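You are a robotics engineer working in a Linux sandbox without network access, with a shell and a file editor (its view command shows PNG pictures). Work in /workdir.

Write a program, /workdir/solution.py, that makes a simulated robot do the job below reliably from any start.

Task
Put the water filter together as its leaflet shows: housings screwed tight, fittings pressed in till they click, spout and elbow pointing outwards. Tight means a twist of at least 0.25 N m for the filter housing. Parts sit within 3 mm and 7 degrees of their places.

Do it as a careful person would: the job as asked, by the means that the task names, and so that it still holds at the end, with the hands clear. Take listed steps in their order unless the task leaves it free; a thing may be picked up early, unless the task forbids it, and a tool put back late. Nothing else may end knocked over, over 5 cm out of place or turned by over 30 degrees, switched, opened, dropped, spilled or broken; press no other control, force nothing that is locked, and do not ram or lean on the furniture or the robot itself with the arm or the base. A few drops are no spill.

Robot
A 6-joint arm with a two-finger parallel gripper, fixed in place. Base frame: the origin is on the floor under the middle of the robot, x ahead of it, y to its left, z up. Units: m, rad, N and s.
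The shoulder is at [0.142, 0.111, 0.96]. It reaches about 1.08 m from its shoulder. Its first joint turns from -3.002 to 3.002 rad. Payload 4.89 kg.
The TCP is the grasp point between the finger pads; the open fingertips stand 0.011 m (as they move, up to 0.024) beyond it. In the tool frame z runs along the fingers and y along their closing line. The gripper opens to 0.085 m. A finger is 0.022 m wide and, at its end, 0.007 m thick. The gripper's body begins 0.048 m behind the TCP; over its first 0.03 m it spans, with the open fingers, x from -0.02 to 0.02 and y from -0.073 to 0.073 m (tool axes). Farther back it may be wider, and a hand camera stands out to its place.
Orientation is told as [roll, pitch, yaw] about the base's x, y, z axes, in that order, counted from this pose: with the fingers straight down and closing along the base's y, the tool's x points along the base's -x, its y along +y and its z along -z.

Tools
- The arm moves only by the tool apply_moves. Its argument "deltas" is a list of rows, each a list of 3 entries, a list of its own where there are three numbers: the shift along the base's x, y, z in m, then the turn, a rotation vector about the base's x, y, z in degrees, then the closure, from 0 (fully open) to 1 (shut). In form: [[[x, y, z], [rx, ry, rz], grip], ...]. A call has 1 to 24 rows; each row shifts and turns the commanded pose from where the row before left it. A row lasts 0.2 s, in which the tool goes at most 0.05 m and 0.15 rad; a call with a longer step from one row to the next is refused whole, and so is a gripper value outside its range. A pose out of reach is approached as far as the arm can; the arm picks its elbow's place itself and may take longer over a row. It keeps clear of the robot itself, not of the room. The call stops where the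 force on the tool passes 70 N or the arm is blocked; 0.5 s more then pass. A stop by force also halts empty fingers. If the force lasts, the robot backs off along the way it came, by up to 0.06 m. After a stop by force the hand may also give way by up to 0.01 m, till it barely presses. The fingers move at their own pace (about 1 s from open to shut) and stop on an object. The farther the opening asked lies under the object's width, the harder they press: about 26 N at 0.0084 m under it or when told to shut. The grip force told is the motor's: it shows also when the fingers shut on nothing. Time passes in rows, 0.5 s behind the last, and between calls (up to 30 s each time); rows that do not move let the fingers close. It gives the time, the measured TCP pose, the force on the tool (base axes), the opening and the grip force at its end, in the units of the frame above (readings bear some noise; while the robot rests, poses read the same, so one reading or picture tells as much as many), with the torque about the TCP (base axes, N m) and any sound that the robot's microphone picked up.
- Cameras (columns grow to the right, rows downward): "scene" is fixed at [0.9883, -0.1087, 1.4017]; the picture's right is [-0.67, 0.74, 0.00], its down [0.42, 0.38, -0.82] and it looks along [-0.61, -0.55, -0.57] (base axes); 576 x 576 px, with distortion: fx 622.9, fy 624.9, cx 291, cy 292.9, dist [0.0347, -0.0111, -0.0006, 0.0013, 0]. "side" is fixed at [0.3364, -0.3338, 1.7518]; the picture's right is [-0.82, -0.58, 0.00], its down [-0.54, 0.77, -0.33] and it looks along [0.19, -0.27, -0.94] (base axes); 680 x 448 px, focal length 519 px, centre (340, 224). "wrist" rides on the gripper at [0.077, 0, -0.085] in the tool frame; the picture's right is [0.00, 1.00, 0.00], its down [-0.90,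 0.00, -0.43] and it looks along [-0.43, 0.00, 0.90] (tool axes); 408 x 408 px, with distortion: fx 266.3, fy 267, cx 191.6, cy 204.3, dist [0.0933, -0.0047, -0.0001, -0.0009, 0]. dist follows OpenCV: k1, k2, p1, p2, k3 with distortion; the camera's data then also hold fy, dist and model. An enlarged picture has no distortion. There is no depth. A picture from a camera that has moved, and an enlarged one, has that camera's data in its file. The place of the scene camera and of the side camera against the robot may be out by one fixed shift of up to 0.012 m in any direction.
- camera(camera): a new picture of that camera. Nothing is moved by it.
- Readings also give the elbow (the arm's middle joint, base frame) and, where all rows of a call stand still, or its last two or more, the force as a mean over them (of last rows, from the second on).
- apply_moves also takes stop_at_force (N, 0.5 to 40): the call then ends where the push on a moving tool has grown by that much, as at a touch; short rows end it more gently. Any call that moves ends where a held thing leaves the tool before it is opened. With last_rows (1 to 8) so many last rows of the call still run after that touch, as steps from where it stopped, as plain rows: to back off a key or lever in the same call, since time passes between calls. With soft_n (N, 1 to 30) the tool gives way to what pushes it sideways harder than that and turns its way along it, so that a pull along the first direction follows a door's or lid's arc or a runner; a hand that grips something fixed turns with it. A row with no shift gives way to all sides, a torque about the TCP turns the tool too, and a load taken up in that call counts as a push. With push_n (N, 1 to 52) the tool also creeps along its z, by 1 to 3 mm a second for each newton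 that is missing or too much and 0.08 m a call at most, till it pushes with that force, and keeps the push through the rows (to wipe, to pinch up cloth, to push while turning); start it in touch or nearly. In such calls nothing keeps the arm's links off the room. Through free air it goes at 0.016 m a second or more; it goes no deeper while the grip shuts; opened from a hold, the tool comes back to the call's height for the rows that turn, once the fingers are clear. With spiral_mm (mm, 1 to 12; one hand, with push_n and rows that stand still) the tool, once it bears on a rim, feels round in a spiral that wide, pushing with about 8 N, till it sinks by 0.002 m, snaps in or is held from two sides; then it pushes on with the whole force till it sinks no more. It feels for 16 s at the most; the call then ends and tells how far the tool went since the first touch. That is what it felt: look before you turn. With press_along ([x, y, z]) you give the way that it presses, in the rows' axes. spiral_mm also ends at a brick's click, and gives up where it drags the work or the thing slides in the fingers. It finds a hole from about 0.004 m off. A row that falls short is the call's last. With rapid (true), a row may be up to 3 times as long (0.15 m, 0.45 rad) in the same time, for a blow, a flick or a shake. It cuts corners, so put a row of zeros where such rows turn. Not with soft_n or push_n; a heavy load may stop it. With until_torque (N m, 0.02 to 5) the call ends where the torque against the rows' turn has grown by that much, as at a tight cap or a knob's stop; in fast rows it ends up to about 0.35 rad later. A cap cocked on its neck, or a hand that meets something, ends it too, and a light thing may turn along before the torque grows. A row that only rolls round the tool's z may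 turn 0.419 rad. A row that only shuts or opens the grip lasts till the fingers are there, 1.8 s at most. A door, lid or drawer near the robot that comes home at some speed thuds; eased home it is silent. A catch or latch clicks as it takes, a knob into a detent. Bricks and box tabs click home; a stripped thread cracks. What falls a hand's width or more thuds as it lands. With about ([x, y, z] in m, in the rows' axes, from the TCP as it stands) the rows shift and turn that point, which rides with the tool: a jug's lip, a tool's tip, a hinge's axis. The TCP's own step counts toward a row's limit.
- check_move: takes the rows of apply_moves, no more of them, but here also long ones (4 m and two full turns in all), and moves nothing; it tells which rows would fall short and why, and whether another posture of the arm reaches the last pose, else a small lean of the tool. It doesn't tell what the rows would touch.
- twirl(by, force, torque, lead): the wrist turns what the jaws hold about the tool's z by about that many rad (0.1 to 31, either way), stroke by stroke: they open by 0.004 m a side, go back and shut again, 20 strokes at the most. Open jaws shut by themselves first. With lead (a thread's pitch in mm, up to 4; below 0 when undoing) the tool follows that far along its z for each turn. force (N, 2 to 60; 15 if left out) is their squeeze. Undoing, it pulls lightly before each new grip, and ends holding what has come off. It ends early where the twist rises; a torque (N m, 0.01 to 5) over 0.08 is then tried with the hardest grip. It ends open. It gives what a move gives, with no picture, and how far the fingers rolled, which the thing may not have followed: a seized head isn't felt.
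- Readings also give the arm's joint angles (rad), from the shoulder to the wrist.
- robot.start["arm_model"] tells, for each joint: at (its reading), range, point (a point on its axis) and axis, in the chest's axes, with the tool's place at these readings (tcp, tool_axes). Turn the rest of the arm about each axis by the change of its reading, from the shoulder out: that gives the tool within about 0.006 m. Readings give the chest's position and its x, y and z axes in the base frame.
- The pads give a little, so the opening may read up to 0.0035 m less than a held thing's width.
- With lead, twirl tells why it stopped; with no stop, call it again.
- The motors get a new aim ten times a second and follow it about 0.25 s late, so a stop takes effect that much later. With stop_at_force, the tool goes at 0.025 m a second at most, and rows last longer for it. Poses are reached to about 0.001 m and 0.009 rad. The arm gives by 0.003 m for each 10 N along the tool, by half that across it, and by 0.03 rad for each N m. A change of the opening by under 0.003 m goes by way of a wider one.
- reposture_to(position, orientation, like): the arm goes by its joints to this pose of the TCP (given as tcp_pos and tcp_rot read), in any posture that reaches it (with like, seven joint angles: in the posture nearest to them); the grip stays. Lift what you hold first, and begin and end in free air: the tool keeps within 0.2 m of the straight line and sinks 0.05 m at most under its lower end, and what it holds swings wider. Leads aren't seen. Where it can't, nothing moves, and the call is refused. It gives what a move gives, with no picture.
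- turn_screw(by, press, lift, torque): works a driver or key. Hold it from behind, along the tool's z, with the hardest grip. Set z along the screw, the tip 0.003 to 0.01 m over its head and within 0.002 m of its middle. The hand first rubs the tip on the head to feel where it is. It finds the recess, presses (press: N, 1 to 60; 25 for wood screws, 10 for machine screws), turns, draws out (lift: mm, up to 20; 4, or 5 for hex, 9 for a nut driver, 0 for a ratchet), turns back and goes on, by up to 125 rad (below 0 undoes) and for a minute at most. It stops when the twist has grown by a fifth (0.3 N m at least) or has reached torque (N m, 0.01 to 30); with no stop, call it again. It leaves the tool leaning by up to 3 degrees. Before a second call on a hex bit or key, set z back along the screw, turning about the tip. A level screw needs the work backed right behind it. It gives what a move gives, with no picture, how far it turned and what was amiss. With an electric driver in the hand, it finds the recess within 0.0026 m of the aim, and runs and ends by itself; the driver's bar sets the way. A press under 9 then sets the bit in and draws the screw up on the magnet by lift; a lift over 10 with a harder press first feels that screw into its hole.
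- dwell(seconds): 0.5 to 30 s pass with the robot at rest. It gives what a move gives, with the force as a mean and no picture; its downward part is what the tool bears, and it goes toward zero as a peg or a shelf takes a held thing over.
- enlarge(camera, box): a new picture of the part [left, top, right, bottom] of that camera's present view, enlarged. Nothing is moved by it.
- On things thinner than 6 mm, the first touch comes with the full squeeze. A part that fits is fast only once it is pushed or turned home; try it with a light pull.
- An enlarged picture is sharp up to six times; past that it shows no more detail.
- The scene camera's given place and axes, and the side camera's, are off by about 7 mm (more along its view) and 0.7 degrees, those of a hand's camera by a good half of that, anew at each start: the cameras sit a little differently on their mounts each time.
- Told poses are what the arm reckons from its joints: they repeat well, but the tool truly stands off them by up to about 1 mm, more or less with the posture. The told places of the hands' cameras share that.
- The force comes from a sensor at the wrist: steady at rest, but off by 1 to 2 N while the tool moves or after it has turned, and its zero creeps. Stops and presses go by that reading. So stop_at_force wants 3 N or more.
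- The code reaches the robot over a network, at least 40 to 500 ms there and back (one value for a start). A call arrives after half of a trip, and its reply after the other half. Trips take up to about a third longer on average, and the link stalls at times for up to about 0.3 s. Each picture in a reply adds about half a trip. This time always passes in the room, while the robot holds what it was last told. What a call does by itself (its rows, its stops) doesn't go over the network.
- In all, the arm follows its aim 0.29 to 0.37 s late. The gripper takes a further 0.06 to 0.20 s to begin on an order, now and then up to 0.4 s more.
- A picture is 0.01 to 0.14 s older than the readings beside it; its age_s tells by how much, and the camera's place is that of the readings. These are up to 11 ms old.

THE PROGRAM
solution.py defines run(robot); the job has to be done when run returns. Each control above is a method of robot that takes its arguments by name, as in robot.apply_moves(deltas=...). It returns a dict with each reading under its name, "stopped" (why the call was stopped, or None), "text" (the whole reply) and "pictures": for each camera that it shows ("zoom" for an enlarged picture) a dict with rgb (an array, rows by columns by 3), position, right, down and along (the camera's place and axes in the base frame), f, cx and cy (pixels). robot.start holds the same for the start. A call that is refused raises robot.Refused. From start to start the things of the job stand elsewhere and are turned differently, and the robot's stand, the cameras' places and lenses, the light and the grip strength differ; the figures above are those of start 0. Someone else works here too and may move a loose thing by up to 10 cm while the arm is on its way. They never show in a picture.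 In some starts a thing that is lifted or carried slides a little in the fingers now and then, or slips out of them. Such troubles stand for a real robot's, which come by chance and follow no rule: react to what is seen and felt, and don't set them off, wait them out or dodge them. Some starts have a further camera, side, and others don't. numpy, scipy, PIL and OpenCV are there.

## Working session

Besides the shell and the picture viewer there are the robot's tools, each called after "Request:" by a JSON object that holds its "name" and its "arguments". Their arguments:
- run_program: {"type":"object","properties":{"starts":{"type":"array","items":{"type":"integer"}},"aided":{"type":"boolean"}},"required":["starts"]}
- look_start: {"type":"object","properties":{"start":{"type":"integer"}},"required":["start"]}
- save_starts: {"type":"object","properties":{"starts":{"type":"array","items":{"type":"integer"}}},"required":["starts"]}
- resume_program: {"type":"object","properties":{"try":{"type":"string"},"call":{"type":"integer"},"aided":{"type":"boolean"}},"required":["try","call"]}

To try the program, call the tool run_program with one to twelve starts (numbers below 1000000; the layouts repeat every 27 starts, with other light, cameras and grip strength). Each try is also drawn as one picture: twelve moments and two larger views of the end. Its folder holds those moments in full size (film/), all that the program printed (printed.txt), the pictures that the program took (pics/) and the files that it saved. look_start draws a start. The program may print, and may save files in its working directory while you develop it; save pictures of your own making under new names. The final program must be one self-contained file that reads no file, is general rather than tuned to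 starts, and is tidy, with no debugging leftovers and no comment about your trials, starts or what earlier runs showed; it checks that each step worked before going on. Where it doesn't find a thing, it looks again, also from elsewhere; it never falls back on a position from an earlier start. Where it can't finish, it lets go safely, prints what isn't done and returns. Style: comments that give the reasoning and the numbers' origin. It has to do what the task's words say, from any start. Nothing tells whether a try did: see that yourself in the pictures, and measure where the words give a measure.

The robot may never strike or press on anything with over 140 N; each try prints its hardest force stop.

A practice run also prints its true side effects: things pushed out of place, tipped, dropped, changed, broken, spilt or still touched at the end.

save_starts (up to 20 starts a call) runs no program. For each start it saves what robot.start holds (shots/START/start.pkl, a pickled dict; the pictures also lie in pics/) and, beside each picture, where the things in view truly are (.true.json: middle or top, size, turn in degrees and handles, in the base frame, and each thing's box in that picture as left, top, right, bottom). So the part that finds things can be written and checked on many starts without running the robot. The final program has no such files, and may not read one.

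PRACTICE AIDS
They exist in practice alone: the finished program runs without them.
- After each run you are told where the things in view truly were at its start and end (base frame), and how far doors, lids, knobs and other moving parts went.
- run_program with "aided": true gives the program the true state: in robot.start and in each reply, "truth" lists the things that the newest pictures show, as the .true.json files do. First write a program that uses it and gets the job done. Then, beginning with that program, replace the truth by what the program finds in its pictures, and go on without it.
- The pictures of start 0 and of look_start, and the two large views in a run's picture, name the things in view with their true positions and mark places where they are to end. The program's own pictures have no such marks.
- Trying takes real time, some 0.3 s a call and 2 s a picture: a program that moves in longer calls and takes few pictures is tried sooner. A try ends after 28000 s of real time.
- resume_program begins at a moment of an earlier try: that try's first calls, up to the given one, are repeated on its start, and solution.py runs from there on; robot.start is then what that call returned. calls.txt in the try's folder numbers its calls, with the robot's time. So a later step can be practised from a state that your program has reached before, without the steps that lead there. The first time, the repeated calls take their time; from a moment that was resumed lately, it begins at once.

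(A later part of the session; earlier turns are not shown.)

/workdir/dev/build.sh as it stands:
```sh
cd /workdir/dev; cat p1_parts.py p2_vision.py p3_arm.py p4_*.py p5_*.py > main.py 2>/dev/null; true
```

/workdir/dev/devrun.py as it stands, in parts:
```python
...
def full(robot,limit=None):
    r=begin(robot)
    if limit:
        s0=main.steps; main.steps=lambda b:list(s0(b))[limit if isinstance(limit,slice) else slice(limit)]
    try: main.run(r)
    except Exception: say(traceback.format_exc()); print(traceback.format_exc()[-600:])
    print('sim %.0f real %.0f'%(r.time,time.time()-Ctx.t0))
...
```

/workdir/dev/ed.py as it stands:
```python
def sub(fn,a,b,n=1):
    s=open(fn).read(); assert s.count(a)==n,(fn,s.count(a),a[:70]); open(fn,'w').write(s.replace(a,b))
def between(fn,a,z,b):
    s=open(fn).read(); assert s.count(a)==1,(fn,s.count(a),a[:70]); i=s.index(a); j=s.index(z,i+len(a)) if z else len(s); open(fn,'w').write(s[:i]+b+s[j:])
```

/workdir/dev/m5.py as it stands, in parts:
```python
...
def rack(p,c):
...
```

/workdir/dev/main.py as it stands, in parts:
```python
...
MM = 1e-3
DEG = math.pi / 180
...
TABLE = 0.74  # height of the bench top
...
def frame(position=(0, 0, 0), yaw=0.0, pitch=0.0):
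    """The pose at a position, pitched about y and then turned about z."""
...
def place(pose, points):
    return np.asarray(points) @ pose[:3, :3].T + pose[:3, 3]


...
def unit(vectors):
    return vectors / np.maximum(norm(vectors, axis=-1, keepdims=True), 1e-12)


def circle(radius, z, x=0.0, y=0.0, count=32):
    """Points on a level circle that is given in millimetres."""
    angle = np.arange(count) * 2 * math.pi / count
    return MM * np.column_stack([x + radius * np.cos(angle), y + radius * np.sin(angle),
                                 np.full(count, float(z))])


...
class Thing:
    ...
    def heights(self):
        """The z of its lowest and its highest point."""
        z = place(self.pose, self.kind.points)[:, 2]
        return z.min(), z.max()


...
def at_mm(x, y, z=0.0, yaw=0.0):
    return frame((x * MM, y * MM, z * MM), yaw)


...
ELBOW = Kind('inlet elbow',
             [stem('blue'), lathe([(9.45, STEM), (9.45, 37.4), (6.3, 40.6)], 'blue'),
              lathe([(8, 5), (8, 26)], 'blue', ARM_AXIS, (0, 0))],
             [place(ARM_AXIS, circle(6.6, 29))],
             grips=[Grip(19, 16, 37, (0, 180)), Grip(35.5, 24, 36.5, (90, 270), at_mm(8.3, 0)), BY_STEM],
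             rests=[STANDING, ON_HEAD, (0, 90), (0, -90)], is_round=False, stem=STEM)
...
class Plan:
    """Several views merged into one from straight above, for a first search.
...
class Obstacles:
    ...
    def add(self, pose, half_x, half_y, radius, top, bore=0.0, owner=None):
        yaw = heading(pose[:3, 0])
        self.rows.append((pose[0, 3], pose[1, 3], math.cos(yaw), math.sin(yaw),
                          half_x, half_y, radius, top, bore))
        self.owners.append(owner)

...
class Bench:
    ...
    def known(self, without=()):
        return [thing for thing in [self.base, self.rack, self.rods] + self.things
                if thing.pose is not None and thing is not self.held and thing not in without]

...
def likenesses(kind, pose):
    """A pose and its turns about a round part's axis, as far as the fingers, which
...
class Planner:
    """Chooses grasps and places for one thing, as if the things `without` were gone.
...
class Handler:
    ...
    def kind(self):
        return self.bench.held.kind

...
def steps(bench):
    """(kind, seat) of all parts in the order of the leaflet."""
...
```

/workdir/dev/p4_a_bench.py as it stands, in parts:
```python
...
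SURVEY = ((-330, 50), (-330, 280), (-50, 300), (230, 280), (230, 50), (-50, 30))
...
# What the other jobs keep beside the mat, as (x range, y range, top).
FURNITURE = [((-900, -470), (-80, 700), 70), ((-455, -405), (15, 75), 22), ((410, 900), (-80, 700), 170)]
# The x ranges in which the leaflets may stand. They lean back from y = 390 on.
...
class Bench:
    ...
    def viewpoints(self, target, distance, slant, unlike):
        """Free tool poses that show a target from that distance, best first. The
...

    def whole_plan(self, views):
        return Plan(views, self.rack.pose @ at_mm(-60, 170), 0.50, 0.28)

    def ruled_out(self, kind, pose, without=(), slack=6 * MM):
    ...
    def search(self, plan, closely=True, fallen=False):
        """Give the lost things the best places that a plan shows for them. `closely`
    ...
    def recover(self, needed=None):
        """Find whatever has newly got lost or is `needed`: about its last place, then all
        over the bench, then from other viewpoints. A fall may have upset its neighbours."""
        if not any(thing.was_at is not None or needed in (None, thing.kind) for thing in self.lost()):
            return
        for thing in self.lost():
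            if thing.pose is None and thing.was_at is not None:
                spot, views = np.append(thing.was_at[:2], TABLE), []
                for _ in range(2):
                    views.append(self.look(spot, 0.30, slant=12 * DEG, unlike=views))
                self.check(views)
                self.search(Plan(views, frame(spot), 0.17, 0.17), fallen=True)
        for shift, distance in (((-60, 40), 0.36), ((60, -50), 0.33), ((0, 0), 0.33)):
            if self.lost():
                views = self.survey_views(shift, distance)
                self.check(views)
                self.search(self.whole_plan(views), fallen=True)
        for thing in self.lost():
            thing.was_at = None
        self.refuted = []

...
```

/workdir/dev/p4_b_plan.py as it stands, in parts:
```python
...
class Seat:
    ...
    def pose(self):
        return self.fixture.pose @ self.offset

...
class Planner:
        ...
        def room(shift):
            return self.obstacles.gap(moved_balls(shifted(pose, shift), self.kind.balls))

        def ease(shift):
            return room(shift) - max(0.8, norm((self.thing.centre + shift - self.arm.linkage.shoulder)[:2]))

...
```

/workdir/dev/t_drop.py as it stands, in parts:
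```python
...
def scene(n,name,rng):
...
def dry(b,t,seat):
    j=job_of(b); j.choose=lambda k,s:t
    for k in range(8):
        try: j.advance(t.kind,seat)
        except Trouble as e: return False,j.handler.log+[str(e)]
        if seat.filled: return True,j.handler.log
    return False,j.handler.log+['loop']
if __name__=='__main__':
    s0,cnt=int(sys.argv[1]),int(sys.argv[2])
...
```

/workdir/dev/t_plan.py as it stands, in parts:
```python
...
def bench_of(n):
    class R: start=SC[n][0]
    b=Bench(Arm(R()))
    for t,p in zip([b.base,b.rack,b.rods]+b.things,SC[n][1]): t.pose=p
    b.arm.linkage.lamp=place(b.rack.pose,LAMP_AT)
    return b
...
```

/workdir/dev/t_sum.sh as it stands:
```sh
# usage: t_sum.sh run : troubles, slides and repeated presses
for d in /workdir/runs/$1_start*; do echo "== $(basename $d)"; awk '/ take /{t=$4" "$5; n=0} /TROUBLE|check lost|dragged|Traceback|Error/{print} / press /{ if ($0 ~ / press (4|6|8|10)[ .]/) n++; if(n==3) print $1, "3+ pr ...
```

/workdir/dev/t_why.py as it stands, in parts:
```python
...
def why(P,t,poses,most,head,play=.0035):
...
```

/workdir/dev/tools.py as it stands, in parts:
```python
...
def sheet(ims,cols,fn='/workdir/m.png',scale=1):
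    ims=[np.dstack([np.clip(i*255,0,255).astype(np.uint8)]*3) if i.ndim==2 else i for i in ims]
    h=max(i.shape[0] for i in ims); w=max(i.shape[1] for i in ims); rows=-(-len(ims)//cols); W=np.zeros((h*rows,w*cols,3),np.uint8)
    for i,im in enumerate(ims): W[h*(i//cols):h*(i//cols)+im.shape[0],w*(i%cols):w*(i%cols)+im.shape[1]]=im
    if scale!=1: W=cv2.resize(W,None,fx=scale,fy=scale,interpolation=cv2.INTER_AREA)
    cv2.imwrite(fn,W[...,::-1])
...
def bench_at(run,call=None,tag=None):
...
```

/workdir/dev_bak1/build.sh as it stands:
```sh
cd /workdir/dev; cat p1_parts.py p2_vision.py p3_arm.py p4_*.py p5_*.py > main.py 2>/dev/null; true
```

View /workdir/m.png

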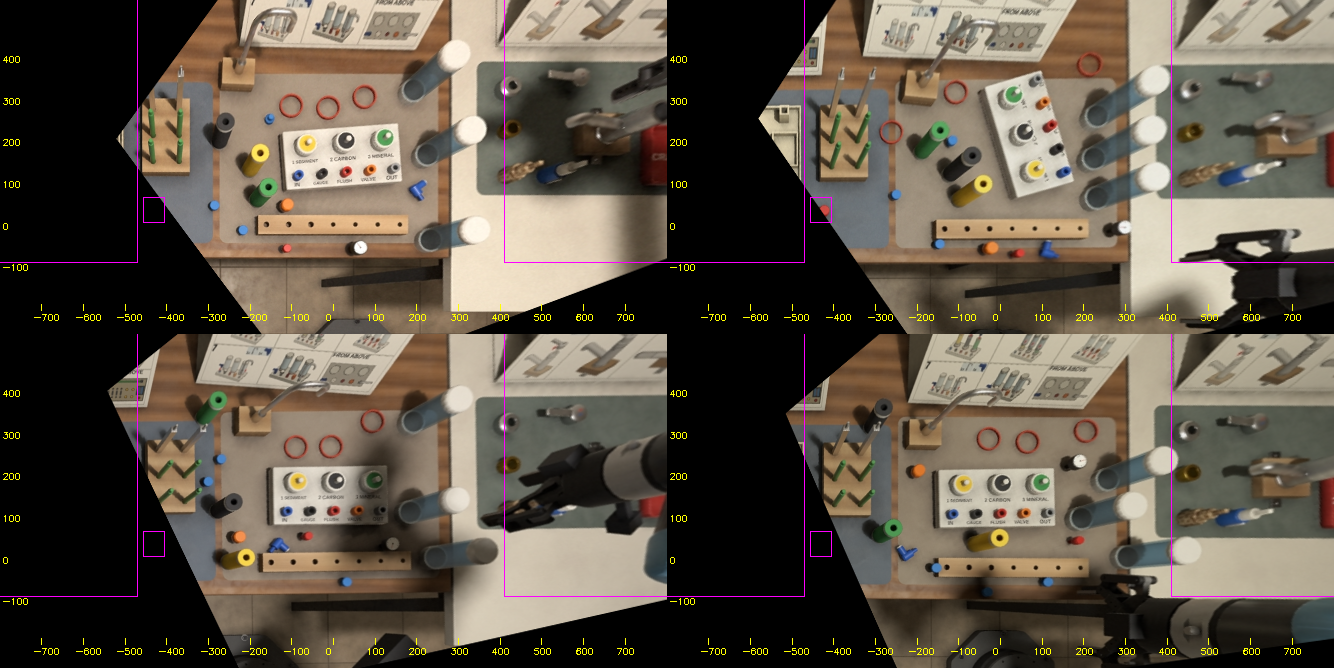

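```bash
cd /workdir/dev; export OMP_NUM_THREADS=1; cat > x.py <<'E'
from ed import *
sub('p4_a_bench.py',"((410, 900), (-80, 700), 170)]","((410, 900), (80, 700), 170)]")
sub('p4_a_bench.py',"""    def whole_plan(self, views):
        return Plan(views, self.rack.pose @ at_mm(-60, 170), 0.50, 0.28)
""","""    def whole_plan(self, views, shift=(0, 0)):
        return Plan(views, self.rack.pose @ at_mm(-60, 170) @ at_mm(*shift), 0.50, 0.28)
""")
sub('p4_a_bench.py',"""        for shift, distance in (((-60, 40), 0.36), ((60, -50), 0.33), ((0, 0), 0.33)):
""","""        for shift, distance in (((-60, 40), 0.36), ((260, -90), 0.36), ((60, -50), 0.33), ((0, 0), 0.33)):
""")
sub('p4_a_bench.py',"self.search(self.whole_plan(views), fallen=True)","self.search(self.whole_plan(views, shift), fallen=True)")
sub('p4_a_bench.py',"""then all
        over the bench, then from other viewpoints. A fall""","""then all
        over the bench and the next one, then from other viewpoints. A fall""")
E
python x.py; sh build.sh; cat > x.py <<'E'
from t_drop import *
b=bench_at('028_start41',524); kind,seat=list(steps(b))[sum(t.mounted for t in b.things)]; t=[t for t in b.things if t.kind is kind][0]
t0=time.time(); print(dry(b,t,seat),time.time()-t0)
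b=bench_at('028_start42',522); kind,seat=list(steps(b))[sum(t.mounted for t in b.things)]; t=[t for t in b.things if t.kind is kind][0]
t.pose=frame((.509,-.009,TABLE),1)@ELBOW.rests[2]; print(dry(b,t,seat))
for n in STARTS[::3]:
    b=bench_of(n); print(n,[min([d for d in (.36,.43,.52,.63) if next(b.viewpoints(place(b.rack.pose,(*spot*MM,0)),d,0,()),None) is not None],default=None) for spot in np.add(SURVEY,(260,-90))])
E
python x.py; python t_drop.py 13 1 spout cartridge; python t_drop.py 49 1 elbow
```

```text
(True, ['spou6(2)', 'spou2(4)']) 3.9311909675598145
(True, ['elbo1(1)', 'elbo1(3)'])
0 [0.36, 0.36, 0.36, 0.36, 0.36, 0.36]
3 [0.36, 0.36, 0.36, 0.36, 0.36, 0.36]
7 [0.36, 0.36, 0.36, 0.36, 0.36, 0.36]
11 [0.36, 0.36, 0.36, 0.36, 0.36, 0.36]
14 [0.36, 0.36, 0.36, 0.36, 0.36, 0.36]
27 [0.36, 0.36, 0.36, 0.36, 0.36, 0.36]
30 [0.36, 0.36, 0.36, 0.36, 0.36, 0.36]
33 [0.36, 0.36, 0.36, 0.36, 0.36, 0.36]
36 [0.36, 0.36, 0.36, 0.36, 0.36, 0.36]
39 [0.36, 0.36, 0.36, 0.36, 0.36, 0.36]
42 [0.36, 0.36, 0.36, 0.36, 0.36, 0.36]
FAIL spout sd13 L15 rack[-243  306] d1.01 tilt92 found no way to take it 3s
spout 0 of 1 3s
FAIL cartridge sd13 L15 rack[-140  132] d0.81 tilt90 shove found no way to take it 18s
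cartridge 0 of 1 18s
FAIL elbow sd49 L30 rack[17 42] d0.61 tilt180 shove shove shove shove shove shove shove shove loop 13s
elbow 0 of 1 13s
```

```bash
cd /workdir/dev; export OMP_NUM_THREADS=1; cat > t_scene.py <<'E'
from t_drop import *
import t_why
def top(b,hl=None,px=.0012):
    im=np.full((420,660,3),235,np.uint8); R=inv(b.rack.pose)
    f=lambda P:np.int32(np.column_stack([(P[:,0]+.45)/px,(.42-P[:,1])/px]))
    for t in sorted(b.known(),key=lambda t:t.heights[1]):
        for s in t.kind.solids:
            h=cv2.convexHull(f(place(R@t.pose,s.points))); c=(255,120,120) if t is hl else (170,170,170) if t.mounted else (200,220,255)
            if not s.bore: cv2.fillConvexPoly(im,h,c)
            cv2.polylines(im,[h],True,(0,0,0))
    s=place(R,b.arm.linkage.shoulder); cv2.putText(im,'shoulder %d,%d'%tuple(s[:2]*1e3),(5,410),0,.5,(0,0,0))
    return im
if __name__=='__main__':
    ims=[]
    for a in sys.argv[1:]:
        name,sd=a.split(':'); sd=int(sd); b,t,seat=scene(STARTS[sd%len(STARTS)],name,np.random.default_rng(sd)); ims.append(top(b,t))
        print(dry(b,t,seat)); ims.append(top(b,t)); P=Planner(b,t)
        print(t_why.why(P,t,likenesses(t.kind,t.pose),62*DEG,.03)[:700])
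    sheet(ims,2)
E
python t_scene.py cartridge:13 elbow:49 housing:12
```

```text
(False, ['shove', 'found no way to take it'])
0,0 arm-meter/head/reach/table [-30]; 0,0 base/head/reach [-128, 128]; 0,0 base/reach -120..120; 0,0 base/reach/stopper/valve [45]; 0,0 base/reach/table [38]; 0,0 base/reach/valve [-45, -38]; 0,0 head/reach/table [30]; 0,0 reach -150..150; 1,0 arm-meter/armtable/reach/table [-30]; 1,0 base/cartridge/head/reach [-120, 120]; 1,0 base/reach -105..105; 1,0 rack/reach/table [38]; 1,0 reach -150..150; 1,0 reach/table [30]; 2,0 armtable/reach/valve [-30]; 2,0 base/cartridge/reach [-90, 90]; 2,0 base/reach -75..75; 2,0 cartridge/reach [-105, 105]; 2,0 rack/reach/table [38]; 2,0 reach -150..150; 2,0 reach/table [30]; 3,0 base/reach -105..105
(False, ['shove', 'shove', 'shove', 'shove', 'shove', 'shove', 'shove', 'shove', 'loop'])
0,0 base/housing -180..180; 0,0 base/rack [135]; 0,0 housing -165..-120; 0,0 housing/rack [150]; 0,0 rack/table [128]; 0,0 reach [120]; 0,180 base/housing -180..180; 0,180 base/rack [-135, -128]; 0,180 housing 135..165; 0,180 housing/rack [-150]; 0,180 housing/table [128]; 0,180 reach [-120]; 0,180 table [120]; 1,90 reach -180..180; 1,270 arm-spout/housing [-135]; 1,270 base/rack 135..165; 1,270 base/table [128]; 1,270 housing [-165, -150]; 1,270 housing/rack [-180, 180]; 1,270 spout [-128, -120]; 1,270 table [120]; 2,0 base/housing/rack [128, 135]; 2,0 housing -180..180; 2,0 reach [120]; 2,90 reach -180..180; 2,180 base/housing/rack [-135, -128]; 2,180 housing -180..180; 2,180 housing/table
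(False, ['found no way to take it'])
0,0 base/housing/rack/reach [-90, 90]; 0,0 base/rack/reach -75..75; 0,0 housing/reach -128..128; 0,0 housing/reach/table [-135, 135]; 0,0 housing/table [-150, 150]; 0,0 rack/reach [38]; 0,0 rack/reach/table [30]; 1,0 base/housing/reach -120..120; 1,0 base/housing/table -135..135; 1,0 base/table [150]; 1,0 housing/reach -90..90; 1,0 reach/table [30]; 1,0 table [-150]; 2,0 base/housing/reach [-90, 90]; 2,0 base/reach [-105, 105]; 2,0 base/reach/table [-120, 120]; 2,0 base/table -135..150; 2,0 housing/reach -75..75; 2,0 reach/table [30]; 2,0 table [-150]; 3,0 base/housing/rack/reach [-90, 90]; 3,0 base/rack/reach [-75, 75]; 3,0 housing/reach [-105, 105]
```

View /workdir/m.png

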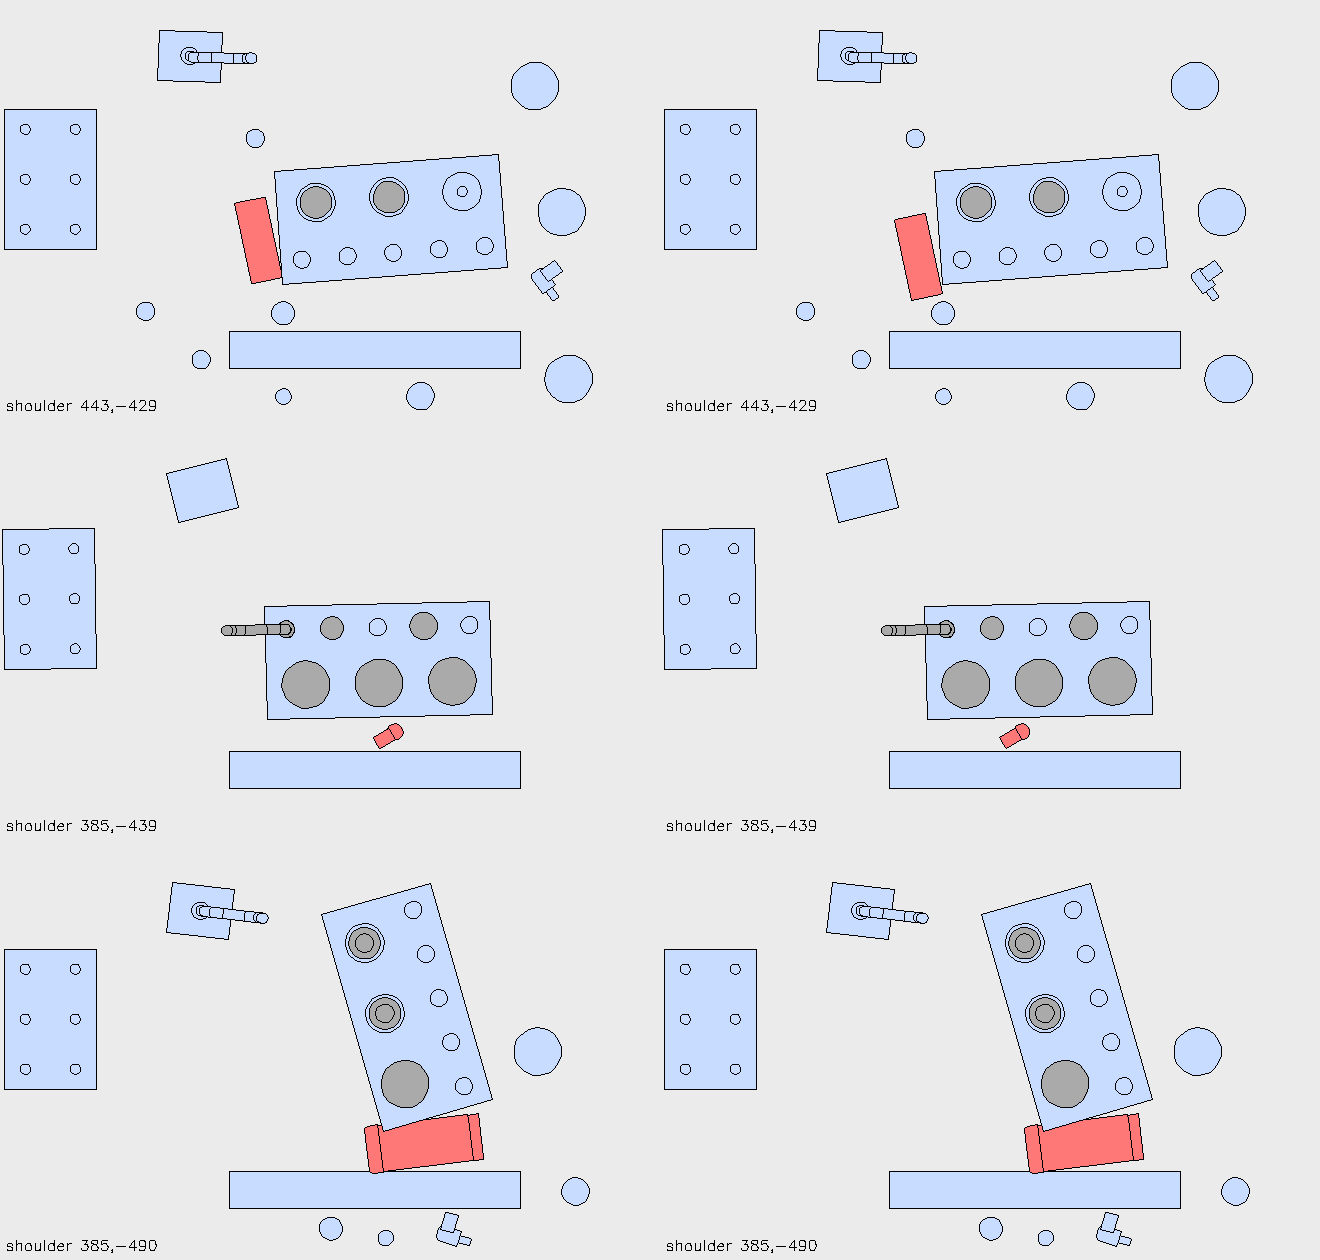

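```bash
cd /workdir/dev; export OMP_NUM_THREADS=1; cat > x.py <<'E'
from ed import *
between('p4_b_plan.py',"        shifts = [shift for far in (20, 35)","            for yaw, pitch, aside in","""        shifts = [far * way for way in circle(1, 0, count=24) @ self.bench.rack.pose[:3, :3].T
                  for far in (20, 35, 80, 150) if all(room(part * way) > least for part in range(5, far + 1, 5))]
        for shift in sorted(shifts, key=lambda shift: 0.1 * norm(shift) - ease(shift)):
            # A pushed part soon swerves, so a long way is gone in strokes, with a look between.
            ahead, ways = unit(shift), []
            stroke = (min(norm(shift), 35 * MM) + 4 * MM) * ahead
""")
E
python x.py; sh build.sh; python t_drop.py 13 1 cartridge; python t_drop.py 49 1 elbow;  python t_drop.py 94 1 elbow; python t_drop.py 81 1 housing
```

```text
FAIL cartridge sd13 L15 rack[-140  132] d0.81 tilt90 shove found no way to take it 25s
cartridge 0 of 1 25s
FAIL elbow sd49 L30 rack[17 42] d0.61 tilt180 shove shove shove shove shove shove shove shove loop 15s
elbow 0 of 1 15s
FAIL elbow sd94 L1 rack[-105   47] d0.71 tilt180 elbo0(2) shove shove shove shove shove shove shove loop 6s
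elbow 0 of 1 6s
OK   housing sd81 L31 rack[384  62] d0.41 tilt90 shove hous2(3) hous1(4) hous0(0) 8s
housing 1 of 1 8s
```

Request:
{"name": "run_program", "arguments": {"starts": [41,42,43,54,55,56,57,58], "aided": true}}

```text
start 41: the program ran to its end; ended at 4264 s after 1895 calls; force stops 0; side effects: filter elbow on the floor; filter spout on the floor; picture: runs/029_start41/film.png
truly, at the start (base frame, m): filter base middle [0.407, -0.709, 0.771], turned -74.0 degrees; housing seal middle [0.564, -0.823, 0.743], turned -16.0 degrees; sediment cartridge middle [0.557, -0.565, 0.789], turned 3.0 degrees; cartridge bung middle [0.61, -0.456, 0.749], turned 81.0 degrees; housing seal middle [0.718, -0.728, 0.743], turned -5.0 degrees; carbon cartridge middle [0.579, -0.625, 0.789], turned 163.0 degrees; cartridge bung middle [0.579, -0.7, 0.749], turned 63.0 degrees; housing seal middle [0.248, -0.886, 0.743], turned -48.0 degrees; mineral cartridge middle [0.646, -0.679, 0.789], turned -47.0 degrees; cartridge bung middle [0.711, -0.573, 0.749], turned 115.0 degrees; filter housing middle [0.244, -0.563, 0.809], turned -176.0 degrees; filter housing middle [0.25, -0.656, 0.809], turned 95.0 degrees; filter housing middle [0.242, -0.755, 0.809], turned 1.0 degrees; inlet elbow middle [0.348, -0.441, 0.749], turned 74.0 degrees; pressure meter middle [0.204, -0.488, 0.76], turned 135.0 degrees; flush stopper middle [0.432, -0.432, 0.756], turned 2.0 degrees
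truly, at the end (base frame, m): filter base middle [0.406, -0.707, 0.771], turned -76.0 degrees; housing seal middle [0.454, -0.785, 0.771], turned 25.0 degrees; sediment cartridge middle [0.411, -0.615, 0.837], turned -17.0 degrees; cartridge bung middle [0.454, -0.785, 0.886], turned 119.0 degrees; housing seal middle [0.432, -0.7, 0.771], turned 8.0 degrees; carbon cartridge middle [0.433, -0.7, 0.837], turned 147.0 degrees; cartridge bung middle [0.433, -0.7, 0.886], turned 16.0 degrees; housing seal middle [0.411, -0.615, 0.771], turned 40.0 degrees; mineral cartridge middle [0.455, -0.785, 0.837], turned -62.0 degrees; cartridge bung middle [0.411, -0.615, 0.886], turned 86.0 degrees; filter housing middle [0.411, -0.615, 0.844], turned -178.0 degrees; filter housing middle [0.454, -0.785, 0.844], turned 90.0 degrees; filter housing middle [0.432, -0.7, 0.844], turned -4.0 degrees; inlet elbow middle [0.542, 0.281, 0.009], turned -34.0 degrees; pressure meter middle [0.354, -0.663, 0.789], turned -152.0 degrees; flush stopper middle [0.368, -0.717, 0.785], turned 85.0 degrees
bung: stopped in row 13: the held thing left the tool; the commanded pose is now the measured one
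bung: it met nothing where its seat should be
spout: the fingers are empty
spout: it is nowhere to be seen
spout: it is nowhere to be seen
spout: it is nowhere to be seen
spout: found no way to take it
spout: the spout is not where it was
spout: the spout is not where it was
spout: found no way to take it
spout: the spout is not where it was
spout: it is nowhere to be seen
Not done: spout, inlet elbow
sim 4263 real 3668

start 42: the program ran to its end; ended at 1224 s after 569 calls; force stops 0; side effects: none; picture: runs/029_start42/film.png
truly, at the start (base frame, m): filter base middle [0.647, 0.426, 0.771], turned -86.0 degrees; housing seal middle [0.777, 0.537, 0.743], turned -100.0 degrees; sediment cartridge middle [0.625, 0.635, 0.789], turned 73.0 degrees; cartridge bung middle [0.536, 0.721, 0.749], turned -145.0 degrees; housing seal middle [0.772, 0.449, 0.743], turned -92.0 degrees; carbon cartridge middle [0.69, 0.709, 0.789], turned 57.0 degrees; cartridge bung middle [0.478, 0.654, 0.749], turned -144.0 degrees; housing seal middle [0.798, 0.362, 0.743], turned -96.0 degrees; mineral cartridge middle [0.553, 0.618, 0.789], turned 121.0 degrees; cartridge bung middle [0.744, 0.589, 0.749], turned 1.0 degrees; filter housing middle [0.455, 0.213, 0.809], turned -105.0 degrees; filter housing middle [0.807, 0.253, 0.809], turned -126.0 degrees; filter housing middle [0.656, 0.221, 0.809], turned -141.0 degrees; inlet elbow middle [0.572, 0.233, 0.749], turned 125.0 degrees; pressure meter middle [0.434, 0.39, 0.76], turned 171.0 degrees; flush stopper middle [0.434, 0.555, 0.756], turned -107.0 degrees
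truly, at the end (base frame, m): filter base middle [0.645, 0.426, 0.771], turned -86.0 degrees; housing seal middle [0.677, 0.34, 0.771], turned -155.0 degrees; sediment cartridge middle [0.666, 0.516, 0.837], turned 67.0 degrees; cartridge bung middle [0.666, 0.515, 0.886], turned -162.0 degrees; housing seal middle [0.666, 0.516, 0.771], turned -88.0 degrees; carbon cartridge middle [0.672, 0.428, 0.837], turned 22.0 degrees; cartridge bung middle [0.671, 0.428, 0.886], turned 132.0 degrees; housing seal middle [0.671, 0.428, 0.771], turned -109.0 degrees; mineral cartridge middle [0.678, 0.34, 0.837], turned 98.0 degrees; cartridge bung middle [0.677, 0.34, 0.886], turned 9.0 degrees; filter housing middle [0.666, 0.516, 0.844], turned -97.0 degrees; filter housing middle [0.672, 0.428, 0.844], turned -120.0 degrees; filter housing middle [0.677, 0.34, 0.844], turned -134.0 degrees; inlet elbow middle [0.597, 0.542, 0.79], turned -86.0 degrees; pressure meter middle [0.601, 0.479, 0.789], turned 127.0 degrees; flush stopper middle [0.605, 0.424, 0.785], turned -145.0 degrees
The filter is assembled.
sim 1224 real 1083

start 43: the program ran to its end; ended at 1206 s after 567 calls; force stops 0; side effects: none; picture: runs/029_start43/film.png
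truly, at the start (base frame, m): filter base middle [0.548, 0.495, 0.771], turned -89.0 degrees; housing seal middle [0.718, 0.599, 0.743], turned 49.0 degrees; sediment cartridge middle [0.566, 0.773, 0.789], turned 137.0 degrees; cartridge bung middle [0.447, 0.688, 0.749], turned -6.0 degrees; housing seal middle [0.711, 0.487, 0.743], turned -152.0 degrees; carbon cartridge middle [0.616, 0.688, 0.789], turned -89.0 degrees; cartridge bung middle [0.677, 0.557, 0.749], turned 136.0 degrees; housing seal middle [0.682, 0.407, 0.743], turned -91.0 degrees; mineral cartridge middle [0.52, 0.678, 0.789], turned 97.0 degrees; cartridge bung middle [0.426, 0.411, 0.749], turned 60.0 degrees; filter housing middle [0.47, 0.282, 0.809], turned -129.0 degrees; filter housing middle [0.576, 0.281, 0.809], turned -75.0 degrees; filter housing middle [0.689, 0.318, 0.809], turned -148.0 degrees; inlet elbow middle [0.343, 0.567, 0.749], turned 111.0 degrees; pressure meter middle [0.354, 0.44, 0.76], turned 65.0 degrees; flush stopper middle [0.437, 0.552, 0.756], turned 87.0 degrees
truly, at the end (base frame, m): filter base middle [0.549, 0.495, 0.771], turned -91.0 degrees; housing seal middle [0.576, 0.583, 0.771], turned 35.0 degrees; sediment cartridge middle [0.576, 0.583, 0.837], turned 121.0 degrees; cartridge bung middle [0.576, 0.583, 0.886], turned -18.0 degrees; housing seal middle [0.575, 0.494, 0.771], turned 161.0 degrees; carbon cartridge middle [0.576, 0.495, 0.837], turned -98.0 degrees; cartridge bung middle [0.575, 0.495, 0.886], turned 105.0 degrees; housing seal middle [0.574, 0.406, 0.771], turned -30.0 degrees; mineral cartridge middle [0.575, 0.407, 0.837], turned 75.0 degrees; cartridge bung middle [0.575, 0.407, 0.886], turned 93.0 degrees; filter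 housing middle [0.576, 0.494, 0.844], turned -139.0 degrees; filter housing middle [0.575, 0.406, 0.844], turned -71.0 degrees; filter housing middle [0.576, 0.582, 0.844], turned -130.0 degrees; inlet elbow middle [0.51, 0.613, 0.79], turned -91.0 degrees; pressure meter middle [0.509, 0.55, 0.789], turned 34.0 degrees; flush stopper middle [0.509, 0.495, 0.785], turned 77.0 degrees
seal: a seal seems to have moved
The filter is assembled.
sim 1206 real 1073

start 54: the program ran to its end; ended at 1274 s after 585 calls; force stops 0; side effects: none; picture: runs/029_start54/film.png
truly, at the start (base frame, m): filter base middle [0.462, -0.661, 0.771], turned 1.0 degrees; housing seal middle [0.439, -0.829, 0.743], turned -57.0 degrees; sediment cartridge middle [0.626, -0.461, 0.789], turned -9.0 degrees; cartridge bung middle [0.538, -0.524, 0.749], turned 61.0 degrees; housing seal middle [0.35, -0.812, 0.743], turned -27.0 degrees; carbon cartridge middle [0.674, -0.726, 0.789], turned 112.0 degrees; cartridge bung middle [0.485, -0.821, 0.749], turned 136.0 degrees; housing seal middle [0.216, -0.825, 0.743], turned -139.0 degrees; mineral cartridge middle [0.733, -0.547, 0.789], turned -125.0 degrees; cartridge bung middle [0.297, -0.646, 0.749], turned -169.0 degrees; filter housing middle [0.135, -0.508, 0.809], turned -10.0 degrees; filter housing middle [0.204, -0.644, 0.809], turned 75.0 degrees; filter housing middle [0.226, -0.728, 0.809], turned -9.0 degrees; inlet elbow middle [0.639, -0.595, 0.749], turned -80.0 degrees; pressure meter middle [0.264, -0.56, 0.76], turned -112.0 degrees; flush stopper middle [0.287, -0.812, 0.756], turned 102.0 degrees
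truly, at the end (base frame, m): filter base middle [0.46, -0.655, 0.771], turned -1.0 degrees; housing seal middle [0.548, -0.63, 0.771], turned 11.0 degrees; sediment cartridge middle [0.373, -0.626, 0.837], turned -42.0 degrees; cartridge bung middle [0.372, -0.626, 0.886], turned 71.0 degrees; housing seal middle [0.372, -0.626, 0.771], turned -59.0 degrees; carbon cartridge middle [0.46, -0.629, 0.837], turned 93.0 degrees; cartridge bung middle [0.549, -0.631, 0.886], turned 90.0 degrees; housing seal middle [0.461, -0.628, 0.771], turned -80.0 degrees; mineral cartridge middle [0.549, -0.63, 0.837], turned -140.0 degrees; cartridge bung middle [0.46, -0.629, 0.886], turned -30.0 degrees; filter housing middle [0.549, -0.63, 0.844], turned 17.0 degrees; filter housing middle [0.461, -0.628, 0.844], turned 92.0 degrees; filter housing middle [0.373, -0.627, 0.844], turned -12.0 degrees; inlet elbow middle [0.341, -0.693, 0.79], turned -1.0 degrees; pressure meter middle [0.405, -0.694, 0.789], turned 30.0 degrees; flush stopper middle [0.46, -0.695, 0.785], turned -88.0 degrees
The filter is assembled.
sim 1274 real 1136

start 55: the program ran to its end; ended at 1270 s after 599 calls; force stops 0; side effects: none; picture: runs/029_start55/film.png
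truly, at the start (base frame, m): filter base middle [0.559, 0.507, 0.771], turned -88.0 degrees; housing seal middle [0.691, 0.583, 0.743], turned 170.0 degrees; sediment cartridge middle [0.523, 0.686, 0.789], turned 107.0 degrees; cartridge bung middle [0.55, 0.755, 0.749], turned -71.0 degrees; housing seal middle [0.701, 0.493, 0.743], turned 93.0 degrees; carbon cartridge middle [0.601, 0.698, 0.789], turned -174.0 degrees; cartridge bung middle [0.36, 0.742, 0.749], turned 150.0 degrees; housing seal middle [0.722, 0.338, 0.743], turned 175.0 degrees; mineral cartridge middle [0.426, 0.744, 0.789], turned 175.0 degrees; cartridge bung middle [0.677, 0.421, 0.749], turned -85.0 degrees; filter housing middle [0.476, 0.283, 0.809], turned -66.0 degrees; filter housing middle [0.38, 0.253, 0.809], turned -97.0 degrees; filter housing middle [0.623, 0.298, 0.809], turned -113.0 degrees; inlet elbow middle [0.34, 0.592, 0.749], turned 121.0 degrees; pressure meter middle [0.451, 0.356, 0.76], turned 15.0 degrees; flush stopper middle [0.334, 0.41, 0.756], turned 116.0 degrees
truly, at the end (base frame, m): filter base middle [0.558, 0.506, 0.771], turned -89.0 degrees; housing seal middle [0.584, 0.594, 0.771], turned 173.0 degrees; sediment cartridge middle [0.584, 0.595, 0.837], turned 93.0 degrees; cartridge bung middle [0.587, 0.418, 0.886], turned -80.0 degrees; housing seal middle [0.585, 0.507, 0.771], turned 94.0 degrees; carbon cartridge middle [0.585, 0.507, 0.837], turned 174.0 degrees; cartridge bung middle [0.583, 0.595, 0.886], turned 122.0 degrees; housing seal middle [0.587, 0.419, 0.771], turned -140.0 degrees; mineral cartridge middle [0.588, 0.419, 0.837], turned 148.0 degrees; cartridge bung middle [0.586, 0.507, 0.886], turned -91.0 degrees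; filter housing middle [0.583, 0.595, 0.844], turned -54.0 degrees; filter housing middle [0.587, 0.419, 0.844], turned -93.0 degrees; filter housing middle [0.585, 0.507, 0.844], turned -114.0 degrees; inlet elbow middle [0.516, 0.624, 0.79], turned -89.0 degrees; pressure meter middle [0.517, 0.56, 0.789], turned -27.0 degrees; flush stopper middle [0.518, 0.505, 0.785], turned 85.0 degrees
valve: a valve seems to have moved
The filter is assembled.
sim 1269 real 1139

start 56: the program ran to its end; ended at 1454 s after 729 calls; force stops 0; side effects: none; picture: runs/029_start56/film.png
truly, at the start (base frame, m): filter base middle [0.445, -0.65, 0.771], turned -180.0 degrees; housing seal middle [0.505, -0.831, 0.743], turned 113.0 degrees; sediment cartridge middle [0.63, -0.716, 0.789], turned 53.0 degrees; cartridge bung middle [0.721, -0.69, 0.749], turned 65.0 degrees; housing seal middle [0.402, -0.795, 0.743], turned 16.0 degrees; carbon cartridge middle [0.685, -0.549, 0.789], turned -131.0 degrees; cartridge bung middle [0.405, -0.436, 0.749], turned 126.0 degrees; housing seal middle [0.251, -0.833, 0.743], turned 87.0 degrees; mineral cartridge middle [0.698, -0.468, 0.789], turned -160.0 degrees; cartridge bung middle [0.491, -0.553, 0.749], turned 27.0 degrees; filter housing middle [0.2, -0.485, 0.809], turned -174.0 degrees; filter housing middle [0.219, -0.586, 0.809], turned -69.0 degrees; filter housing middle [0.171, -0.69, 0.809], turned -3.0 degrees; inlet elbow middle [0.243, -0.732, 0.749], turned -24.0 degrees; pressure meter middle [0.302, -0.766, 0.76], turned 37.0 degrees; flush stopper middle [0.604, -0.462, 0.763], turned 151.0 degrees
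truly, at the end (base frame, m): filter base middle [0.445, -0.65, 0.771], turned -180.0 degrees; housing seal middle [0.445, -0.677, 0.771], turned 113.0 degrees; sediment cartridge middle [0.534, -0.677, 0.837], turned 55.0 degrees; cartridge bung middle [0.444, -0.677, 0.886], turned 49.0 degrees; housing seal middle [0.357, -0.678, 0.771], turned 172.0 degrees; carbon cartridge middle [0.445, -0.678, 0.837], turned -155.0 degrees; cartridge bung middle [0.533, -0.676, 0.886], turned 152.0 degrees; housing seal middle [0.533, -0.677, 0.771], turned 87.0 degrees; mineral cartridge middle [0.358, -0.677, 0.837], turned 174.0 degrees; cartridge bung middle [0.358, -0.677, 0.886], turned -127.0 degrees; filter housing middle [0.357, -0.677, 0.844], turned -162.0 degrees; filter housing middle [0.533, -0.677, 0.844], turned -60.0 degrees; filter housing middle [0.445, -0.677, 0.844], turned 23.0 degrees; inlet elbow middle [0.563, -0.61, 0.79], turned -179.0 degrees; pressure meter middle [0.5, -0.61, 0.789], turned 0.0 degrees; flush stopper middle [0.445, -0.61, 0.785], turned 145.0 degrees
seal: stopped in row 11: the held thing left the tool; the commanded pose is now the measured one
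bung: stopped in row 10: the held thing left the tool; the commanded pose is now the measured one
spout: it does not go into its seat
The filter is assembled.
sim 1454 real 1266

start 57: the program ran to its end; ended at 1481 s after 638 calls; force stops 0; side effects: none; picture: runs/029_start57/film.png
truly, at the start (base frame, m): filter base middle [0.441, -0.571, 0.771], turned 1.0 degrees; housing seal middle [0.508, -0.767, 0.743], turned 73.0 degrees; sediment cartridge middle [0.713, -0.677, 0.789], turned -43.0 degrees; cartridge bung middle [0.54, -0.704, 0.749], turned -6.0 degrees; housing seal middle [0.423, -0.745, 0.743], turned 178.0 degrees; carbon cartridge middle [0.665, -0.575, 0.789], turned -129.0 degrees; cartridge bung middle [0.492, -0.7, 0.749], turned -58.0 degrees; housing seal middle [0.637, -0.67, 0.743], turned 86.0 degrees; mineral cartridge middle [0.669, -0.476, 0.789], turned 130.0 degrees; cartridge bung middle [0.427, -0.73, 0.749], turned -12.0 degrees; filter housing middle [0.24, -0.515, 0.809], turned -180.0 degrees; filter housing middle [0.237, -0.611, 0.809], turned 7.0 degrees; filter housing middle [0.261, -0.769, 0.809], turned 150.0 degrees; inlet elbow middle [0.586, -0.392, 0.749], turned 37.0 degrees; pressure meter middle [0.7, -0.398, 0.76], turned 54.0 degrees; flush stopper middle [0.178, -0.627, 0.756], turned 95.0 degrees
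truly, at the end (base frame, m): filter base middle [0.441, -0.57, 0.771], turned 1.0 degrees; housing seal middle [0.352, -0.544, 0.771], turned 71.0 degrees; sediment cartridge middle [0.352, -0.545, 0.837], turned -67.0 degrees; cartridge bung middle [0.44, -0.544, 0.886], turned -22.0 degrees; housing seal middle [0.528, -0.542, 0.771], turned -167.0 degrees; carbon cartridge middle [0.44, -0.543, 0.837], turned -158.0 degrees; cartridge bung middle [0.352, -0.545, 0.886], turned -88.0 degrees; housing seal middle [0.441, -0.543, 0.771], turned 37.0 degrees; mineral cartridge middle [0.529, -0.542, 0.837], turned 111.0 degrees; cartridge bung middle [0.528, -0.541, 0.886], turned 0.0 degrees; filter housing middle [0.44, -0.543, 0.844], turned -160.0 degrees; filter housing middle [0.528, -0.541, 0.844], turned 29.0 degrees; filter housing middle [0.352, -0.544, 0.844], turned 145.0 degrees; inlet elbow middle [0.323, -0.612, 0.79], turned 1.0 degrees; pressure meter middle [0.386, -0.611, 0.789], turned 158.0 degrees; flush stopper middle [0.441, -0.61, 0.785], turned -87.0 degrees
seal: a seal seems to have moved
mineral cartridge: stopped in row 9: the held thing left the tool; the commanded pose is now the measured one
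The filter is assembled.
sim 1481 real 1242

start 58: the program ran to its end; ended at 1274 s after 555 calls; force stops 0; side effects: none; picture: runs/029_start58/film.png
truly, at the start (base frame, m): filter base middle [0.55, 0.495, 0.771], turned -90.0 degrees; housing seal middle [0.699, 0.631, 0.743], turned -100.0 degrees; sediment cartridge middle [0.403, 0.805, 0.789], turned 66.0 degrees; cartridge bung middle [0.439, 0.536, 0.749], turned -100.0 degrees; housing seal middle [0.715, 0.492, 0.743], turned 126.0 degrees; carbon cartridge middle [0.588, 0.674, 0.789], turned 171.0 degrees; cartridge bung middle [0.687, 0.525, 0.749], turned 77.0 degrees; housing seal middle [0.688, 0.371, 0.743], turned 24.0 degrees; mineral cartridge middle [0.516, 0.716, 0.789], turned 125.0 degrees; cartridge bung middle [0.352, 0.714, 0.749], turned 10.0 degrees; filter housing middle [0.407, 0.271, 0.809], turned 93.0 degrees; filter housing middle [0.57, 0.27, 0.809], turned -84.0 degrees; filter housing middle [0.711, 0.28, 0.809], turned 74.0 degrees; inlet elbow middle [0.338, 0.645, 0.749], turned -142.0 degrees; pressure meter middle [0.453, 0.712, 0.76], turned -4.0 degrees; flush stopper middle [0.447, 0.476, 0.756], turned -31.0 degrees
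truly, at the end (base frame, m): filter base middle [0.549, 0.495, 0.771], turned -90.0 degrees; housing seal middle [0.576, 0.407, 0.771], turned -150.0 degrees; sediment cartridge middle [0.576, 0.583, 0.837], turned 50.0 degrees; cartridge bung middle [0.576, 0.407, 0.886], turned -69.0 degrees; housing seal middle [0.575, 0.583, 0.771], turned -157.0 degrees; carbon cartridge middle [0.576, 0.496, 0.837], turned 157.0 degrees; cartridge bung middle [0.576, 0.495, 0.886], turned 61.0 degrees; housing seal middle [0.576, 0.495, 0.771], turned 39.0 degrees; mineral cartridge middle [0.577, 0.407, 0.837], turned 110.0 degrees; cartridge bung middle [0.576, 0.583, 0.886], turned -10.0 degrees; filter housing middle [0.575, 0.583, 0.844], turned 98.0 degrees; filter housing middle [0.576, 0.495, 0.844], turned -71.0 degrees; filter housing middle [0.576, 0.407, 0.844], turned 83.0 degrees; inlet elbow middle [0.508, 0.613, 0.79], turned -90.0 degrees; pressure meter middle [0.508, 0.55, 0.789], turned -78.0 degrees; flush stopper middle [0.509, 0.495, 0.785], turned -43.0 degrees
seal: a seal seems to have moved
The filter is assembled.
sim 1274 real 1102
```

```bash
cd /workdir/dev; sh t_sum.sh 029 | head -70; sed -n '/MOUNT valve/,$p' ../runs/029_start41/log.txt | cut -c1-170 | head -60
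```

```text
== 029_start41
 127 274 watch best 0.77 slid [-2.5 2.9 -0.8] [1.9 1.7 0.3] open 11.8 
 289 618 TROUBLE in bring stopped in row 13: the held thing left the tool; the commanded pose is now the measured one
 356 736 watch best 0.86 slid [0.3 -0.0 -5.9] [-0.0 0.3 1.5] open 21.8 err[0.6 -0.2 -5.4] tilt 0/1
 359 744 TROUBLE in press it met nothing where its seat should be
 361 751 TROUBLE in bring stopped in row 22: the held thing left the tool; the commanded pose is now the measured one
 598 1465 watch best 0.61 slid [-0.1 0.5 -13.6] [0.5 0.1 0.1] open 11.8 
 618 1514 TROUBLE in bring the fingers are empty
 629 1526 check lost ['inlet elbow']
 815 1935 TROUBLE in advance it is nowhere to be seen
 966 2244 TROUBLE in advance it is nowhere to be seen
1134 2605 TROUBLE in advance it is nowhere to be seen
1306 2970 TROUBLE in advance found no way to take it
1320 3003 TROUBLE in advance the spout is not where it was
1497 3374 TROUBLE in advance the spout is not where it was
1688 3806 TROUBLE in advance found no way to take it
1703 3848 TROUBLE in advance the spout is not where it was
1889 4255 TROUBLE in advance it is nowhere to be seen
== 029_start42
 535 1166 watch best 0.89 slid [-0.5 -1.3 -4.5] [0.5 -0.3 2.3] open 35.5 err[-1.1 -0.4 -1.9] tilt 0/1
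== 029_start43
 67 106 check lost ['seal']
 67 106 TROUBLE in take a seal seems to have moved
 534 1151 watch best 0.85 slid [-0.5 -1.2 -4.3] [1.0 -0.3 1.5] open 35.5 err[-1.2 -0.7 -1.8] tilt 1/1
== 029_start54
 551 1216 watch best 0.86 slid [-0.3 1.6 -4.8] [0.3 0.0 2.9] open 35.6 err[0.6 0.6 -1.1] tilt 0/0
== 029_start55
 415 911 check lost ['valve']
 415 911 TROUBLE in take a valve seems to have moved
 522 1125 watch best 0.85 slid [-0.1 -0.8 -6.4] [-0.8 -0.2 -0.1] open 12.1 
 565 1212 watch best 0.83 slid [-0.5 -1.4 -4.2] [-0.9 0.7 3.3] open 36.0 err[-0.3 -0.0 -1.1] tilt 1/1
== 029_start56
 76 120 TROUBLE in bring stopped in row 11: the held thing left the tool; the commanded pose is now the measured one
 269 460 TROUBLE in bring stopped in row 10: the held thing left the tool; the commanded pose is now the measured one
 329 565 watch best 0.80 slid [-0.0 0.5 -3.4] [0.0 0.0 -0.3] open 22.0 err[0.7 -0.9 0.8] tilt 112/112
 536 1126 watch best 0.69 slid [-1.7 1.7 -7.6] [1.1 1.0 0.3] open 12.0 
549 3+ presses spout cost
 590 1196 TROUBLE in set_in it does not go into its seat
638 3+ presses spout cost
== 029_start57
 92 181 check lost ['seal']
 92 181 TROUBLE in take a seal seems to have moved
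 239 471 TROUBLE in bring stopped in row 9: the held thing left the tool; the commanded pose is now the measured one
 397 840 watch best 0.73 slid [-0.1 -0.1 -3.8] [0.0 0.2 0.5] open 55.9 err[-0.6 -0.0 -0.9] tilt 0/0
 429 962 watch best 0.74 slid [-0.1 0.1 -3.5] [0.1 0.2 -0.0] open 55.9 err[-0.9 -0.5 -0.9] tilt 0/0
 536 1255 watch best 0.63 slid [-0.4 -1.3 -3.4] [-0.4 -0.4 -0.4] open 12.0 
 558 1307 watch best 0.80 slid [0.8 0.1 -3.3] [0.3 -0.8 -0.2] open 12.0 
 603 1413 watch best 0.86 slid [0.7 1.0 -3.9] [-0.9 0.8 0.9] open 35.5 err[-0.0 1.2 -2.1] tilt 1/1
== 029_start58
 67 114 check lost ['seal']
 67 114 TROUBLE in take a seal seems to have moved
 580 1404 MOUNT valve True real 1185
 585 1419 study spout True best 0.71 moved[-0.1 0.5 -1.6]
 585 1419 take spout cost 1.3 0,180,-38,0 lean 39,38 play 0.006 -> ('rack', '[156.0 0.0 6.8]')
 594 1455   hover [-0.1 -0.1] open 11.8/12.0 settle [0.0 -0.5 -0.2] [-0.3 -0.2 0.1] score 0.84 
 598 1465   watch best 0.61 slid [-0.1 0.5 -13.6] [0.5 0.1 0.1] open 11.8 
 599 1465   sight [0.1 -0.7]
 601 1472   press 6 left [-0.2 -0.0 -2.5] F [0.3 0.1 1.3] []
 607 1486 study spout True best 0.77 moved[-1.3 9.8 -4.9]
 607 1486 take spout cost 0.4 0,0,-8,0 lean 1,8 play 0.015 -> ('filter base', '[110.0 -40.0 29.0]')
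 617 1512   hover [0.5 0.8] open 11.8/12.0 settle [-0.3 -0.1 0.0] [0.0 -0.2 -0.1] score 0.90 
 618 1514 TROUBLE in bring the fingers are empty
 629 1526 check lost ['inlet elbow']
 633 1537 study spout False best 0.47 [243.4 -375.8 748.6]
 637 1556 study inlet elbow False best 0.18 [321.1 -596.6 803.0]
 641 1564 study inlet elbow False best 0.15 [339.7 -597.6 796.7]
 645 1572 study inlet elbow False best 0.11 [337.3 -605.5 805.4]
 645 1572 search; lost: ['spout', 'inlet elbow']
 680 1628 study spout False best 0.39 [456.2 -936.1 748.6]
 684 1639 study spout False best 0.66 [318.5 -759.8 762.1]
 688 1662 study inlet elbow False best 0.32 [326.5 -612.3 798.8]
 688 1662 search; lost: ['spout', 'inlet elbow']
 724 1724 study spout False best 0.35 [677.7 -542.9 748.6]
 728 1750 study inlet elbow False best 0.30 [324.3 -625.0 801.9]
 728 1750 search; lost: ['spout', 'inlet elbow']
 764 1814 study spout False best 0.37 [628.4 -845.4 849.5]
 768 1824 study spout False best 0.32 [615.7 -821.6 844.9]
 772 1835 study spout False best 0.65 [355.9 -659.6 775.7]
 772 1835 search; lost: ['spout', 'inlet elbow']
 806 1904 study spout False best 0.48 [584.2 -493.7 758.0]
 806 1904 search; lost: ['spout', 'inlet elbow']
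 815 1935   base best 0.72 [-0.5 -0.3] -0.2 err[0.7 0.2 -0.0] tilt 0/0
 815 1935 TROUBLE in advance it is nowhere to be seen
 850 1993 study spout False best 1.17 [319.1 -762.4 762.8]
 854 2018 study inlet elbow False best 0.25 [324.6 -607.3 801.7]
 858 2027 study inlet elbow False best 0.21 [343.1 -606.8 803.9]
 858 2027 search; lost: ['spout', 'inlet elbow']
 892 2092 study inlet elbow False best 0.23 [323.5 -620.5 807.2]
 892 2092 search; lost: ['spout', 'inlet elbow']
 927 2155 study spout False best 0.47 [905.5 -653.1 748.6]
 927 2155 search; lost: ['spout', 'inlet elbow']
 957 2209 search; lost: ['spout', 'inlet elbow']
 966 2244   base best 0.66 [0.0 0.0] 0.0 err[0.7 0.2 -0.0] tilt 0/0
 966 2244 TROUBLE in advance it is nowhere to be seen
1002 2308 study spout False best 0.38 [451.3 -936.9 748.6]
1006 2319 study spout False best 0.60 [318.4 -759.5 762.8]
1010 2345 study inlet elbow False best 0.28 [343.4 -606.4 802.4]
1014 2353 study inlet elbow False best 0.33 [327.1 -609.8 801.6]
1014 2353 search; lost: ['spout', 'inlet elbow']
1049 2410 study spout False best 0.30 [545.1 -489.3 748.6]
1053 2433 study inlet elbow False best 0.28 [329.9 -616.3 789.1]
1053 2433 search; lost: ['spout', 'inlet elbow']
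1089 2496 study spout False best 0.47 [362.3 -524.3 772.8]
1093 2508 study spout False best 0.33 [615.4 -821.4 845.1]
1093 2508 search; lost: ['spout', 'inlet elbow']
1125 2571 search; lost: ['spout', 'inlet elbow']
1134 2605   base best 0.74 [0.1 0.3] -0.0 err[0.8 0.5 -0.0] tilt 0/0
1134 2605 TROUBLE in advance it is nowhere to be seen
1170 2669 study spout False best 0.37 [451.6 -936.9 748.6]
1174 2682 study spout False best 0.38 [695.1 -839.6 846.0]
1178 2692 study spout False best 0.49 [318.7 -761.4 762.8]
```

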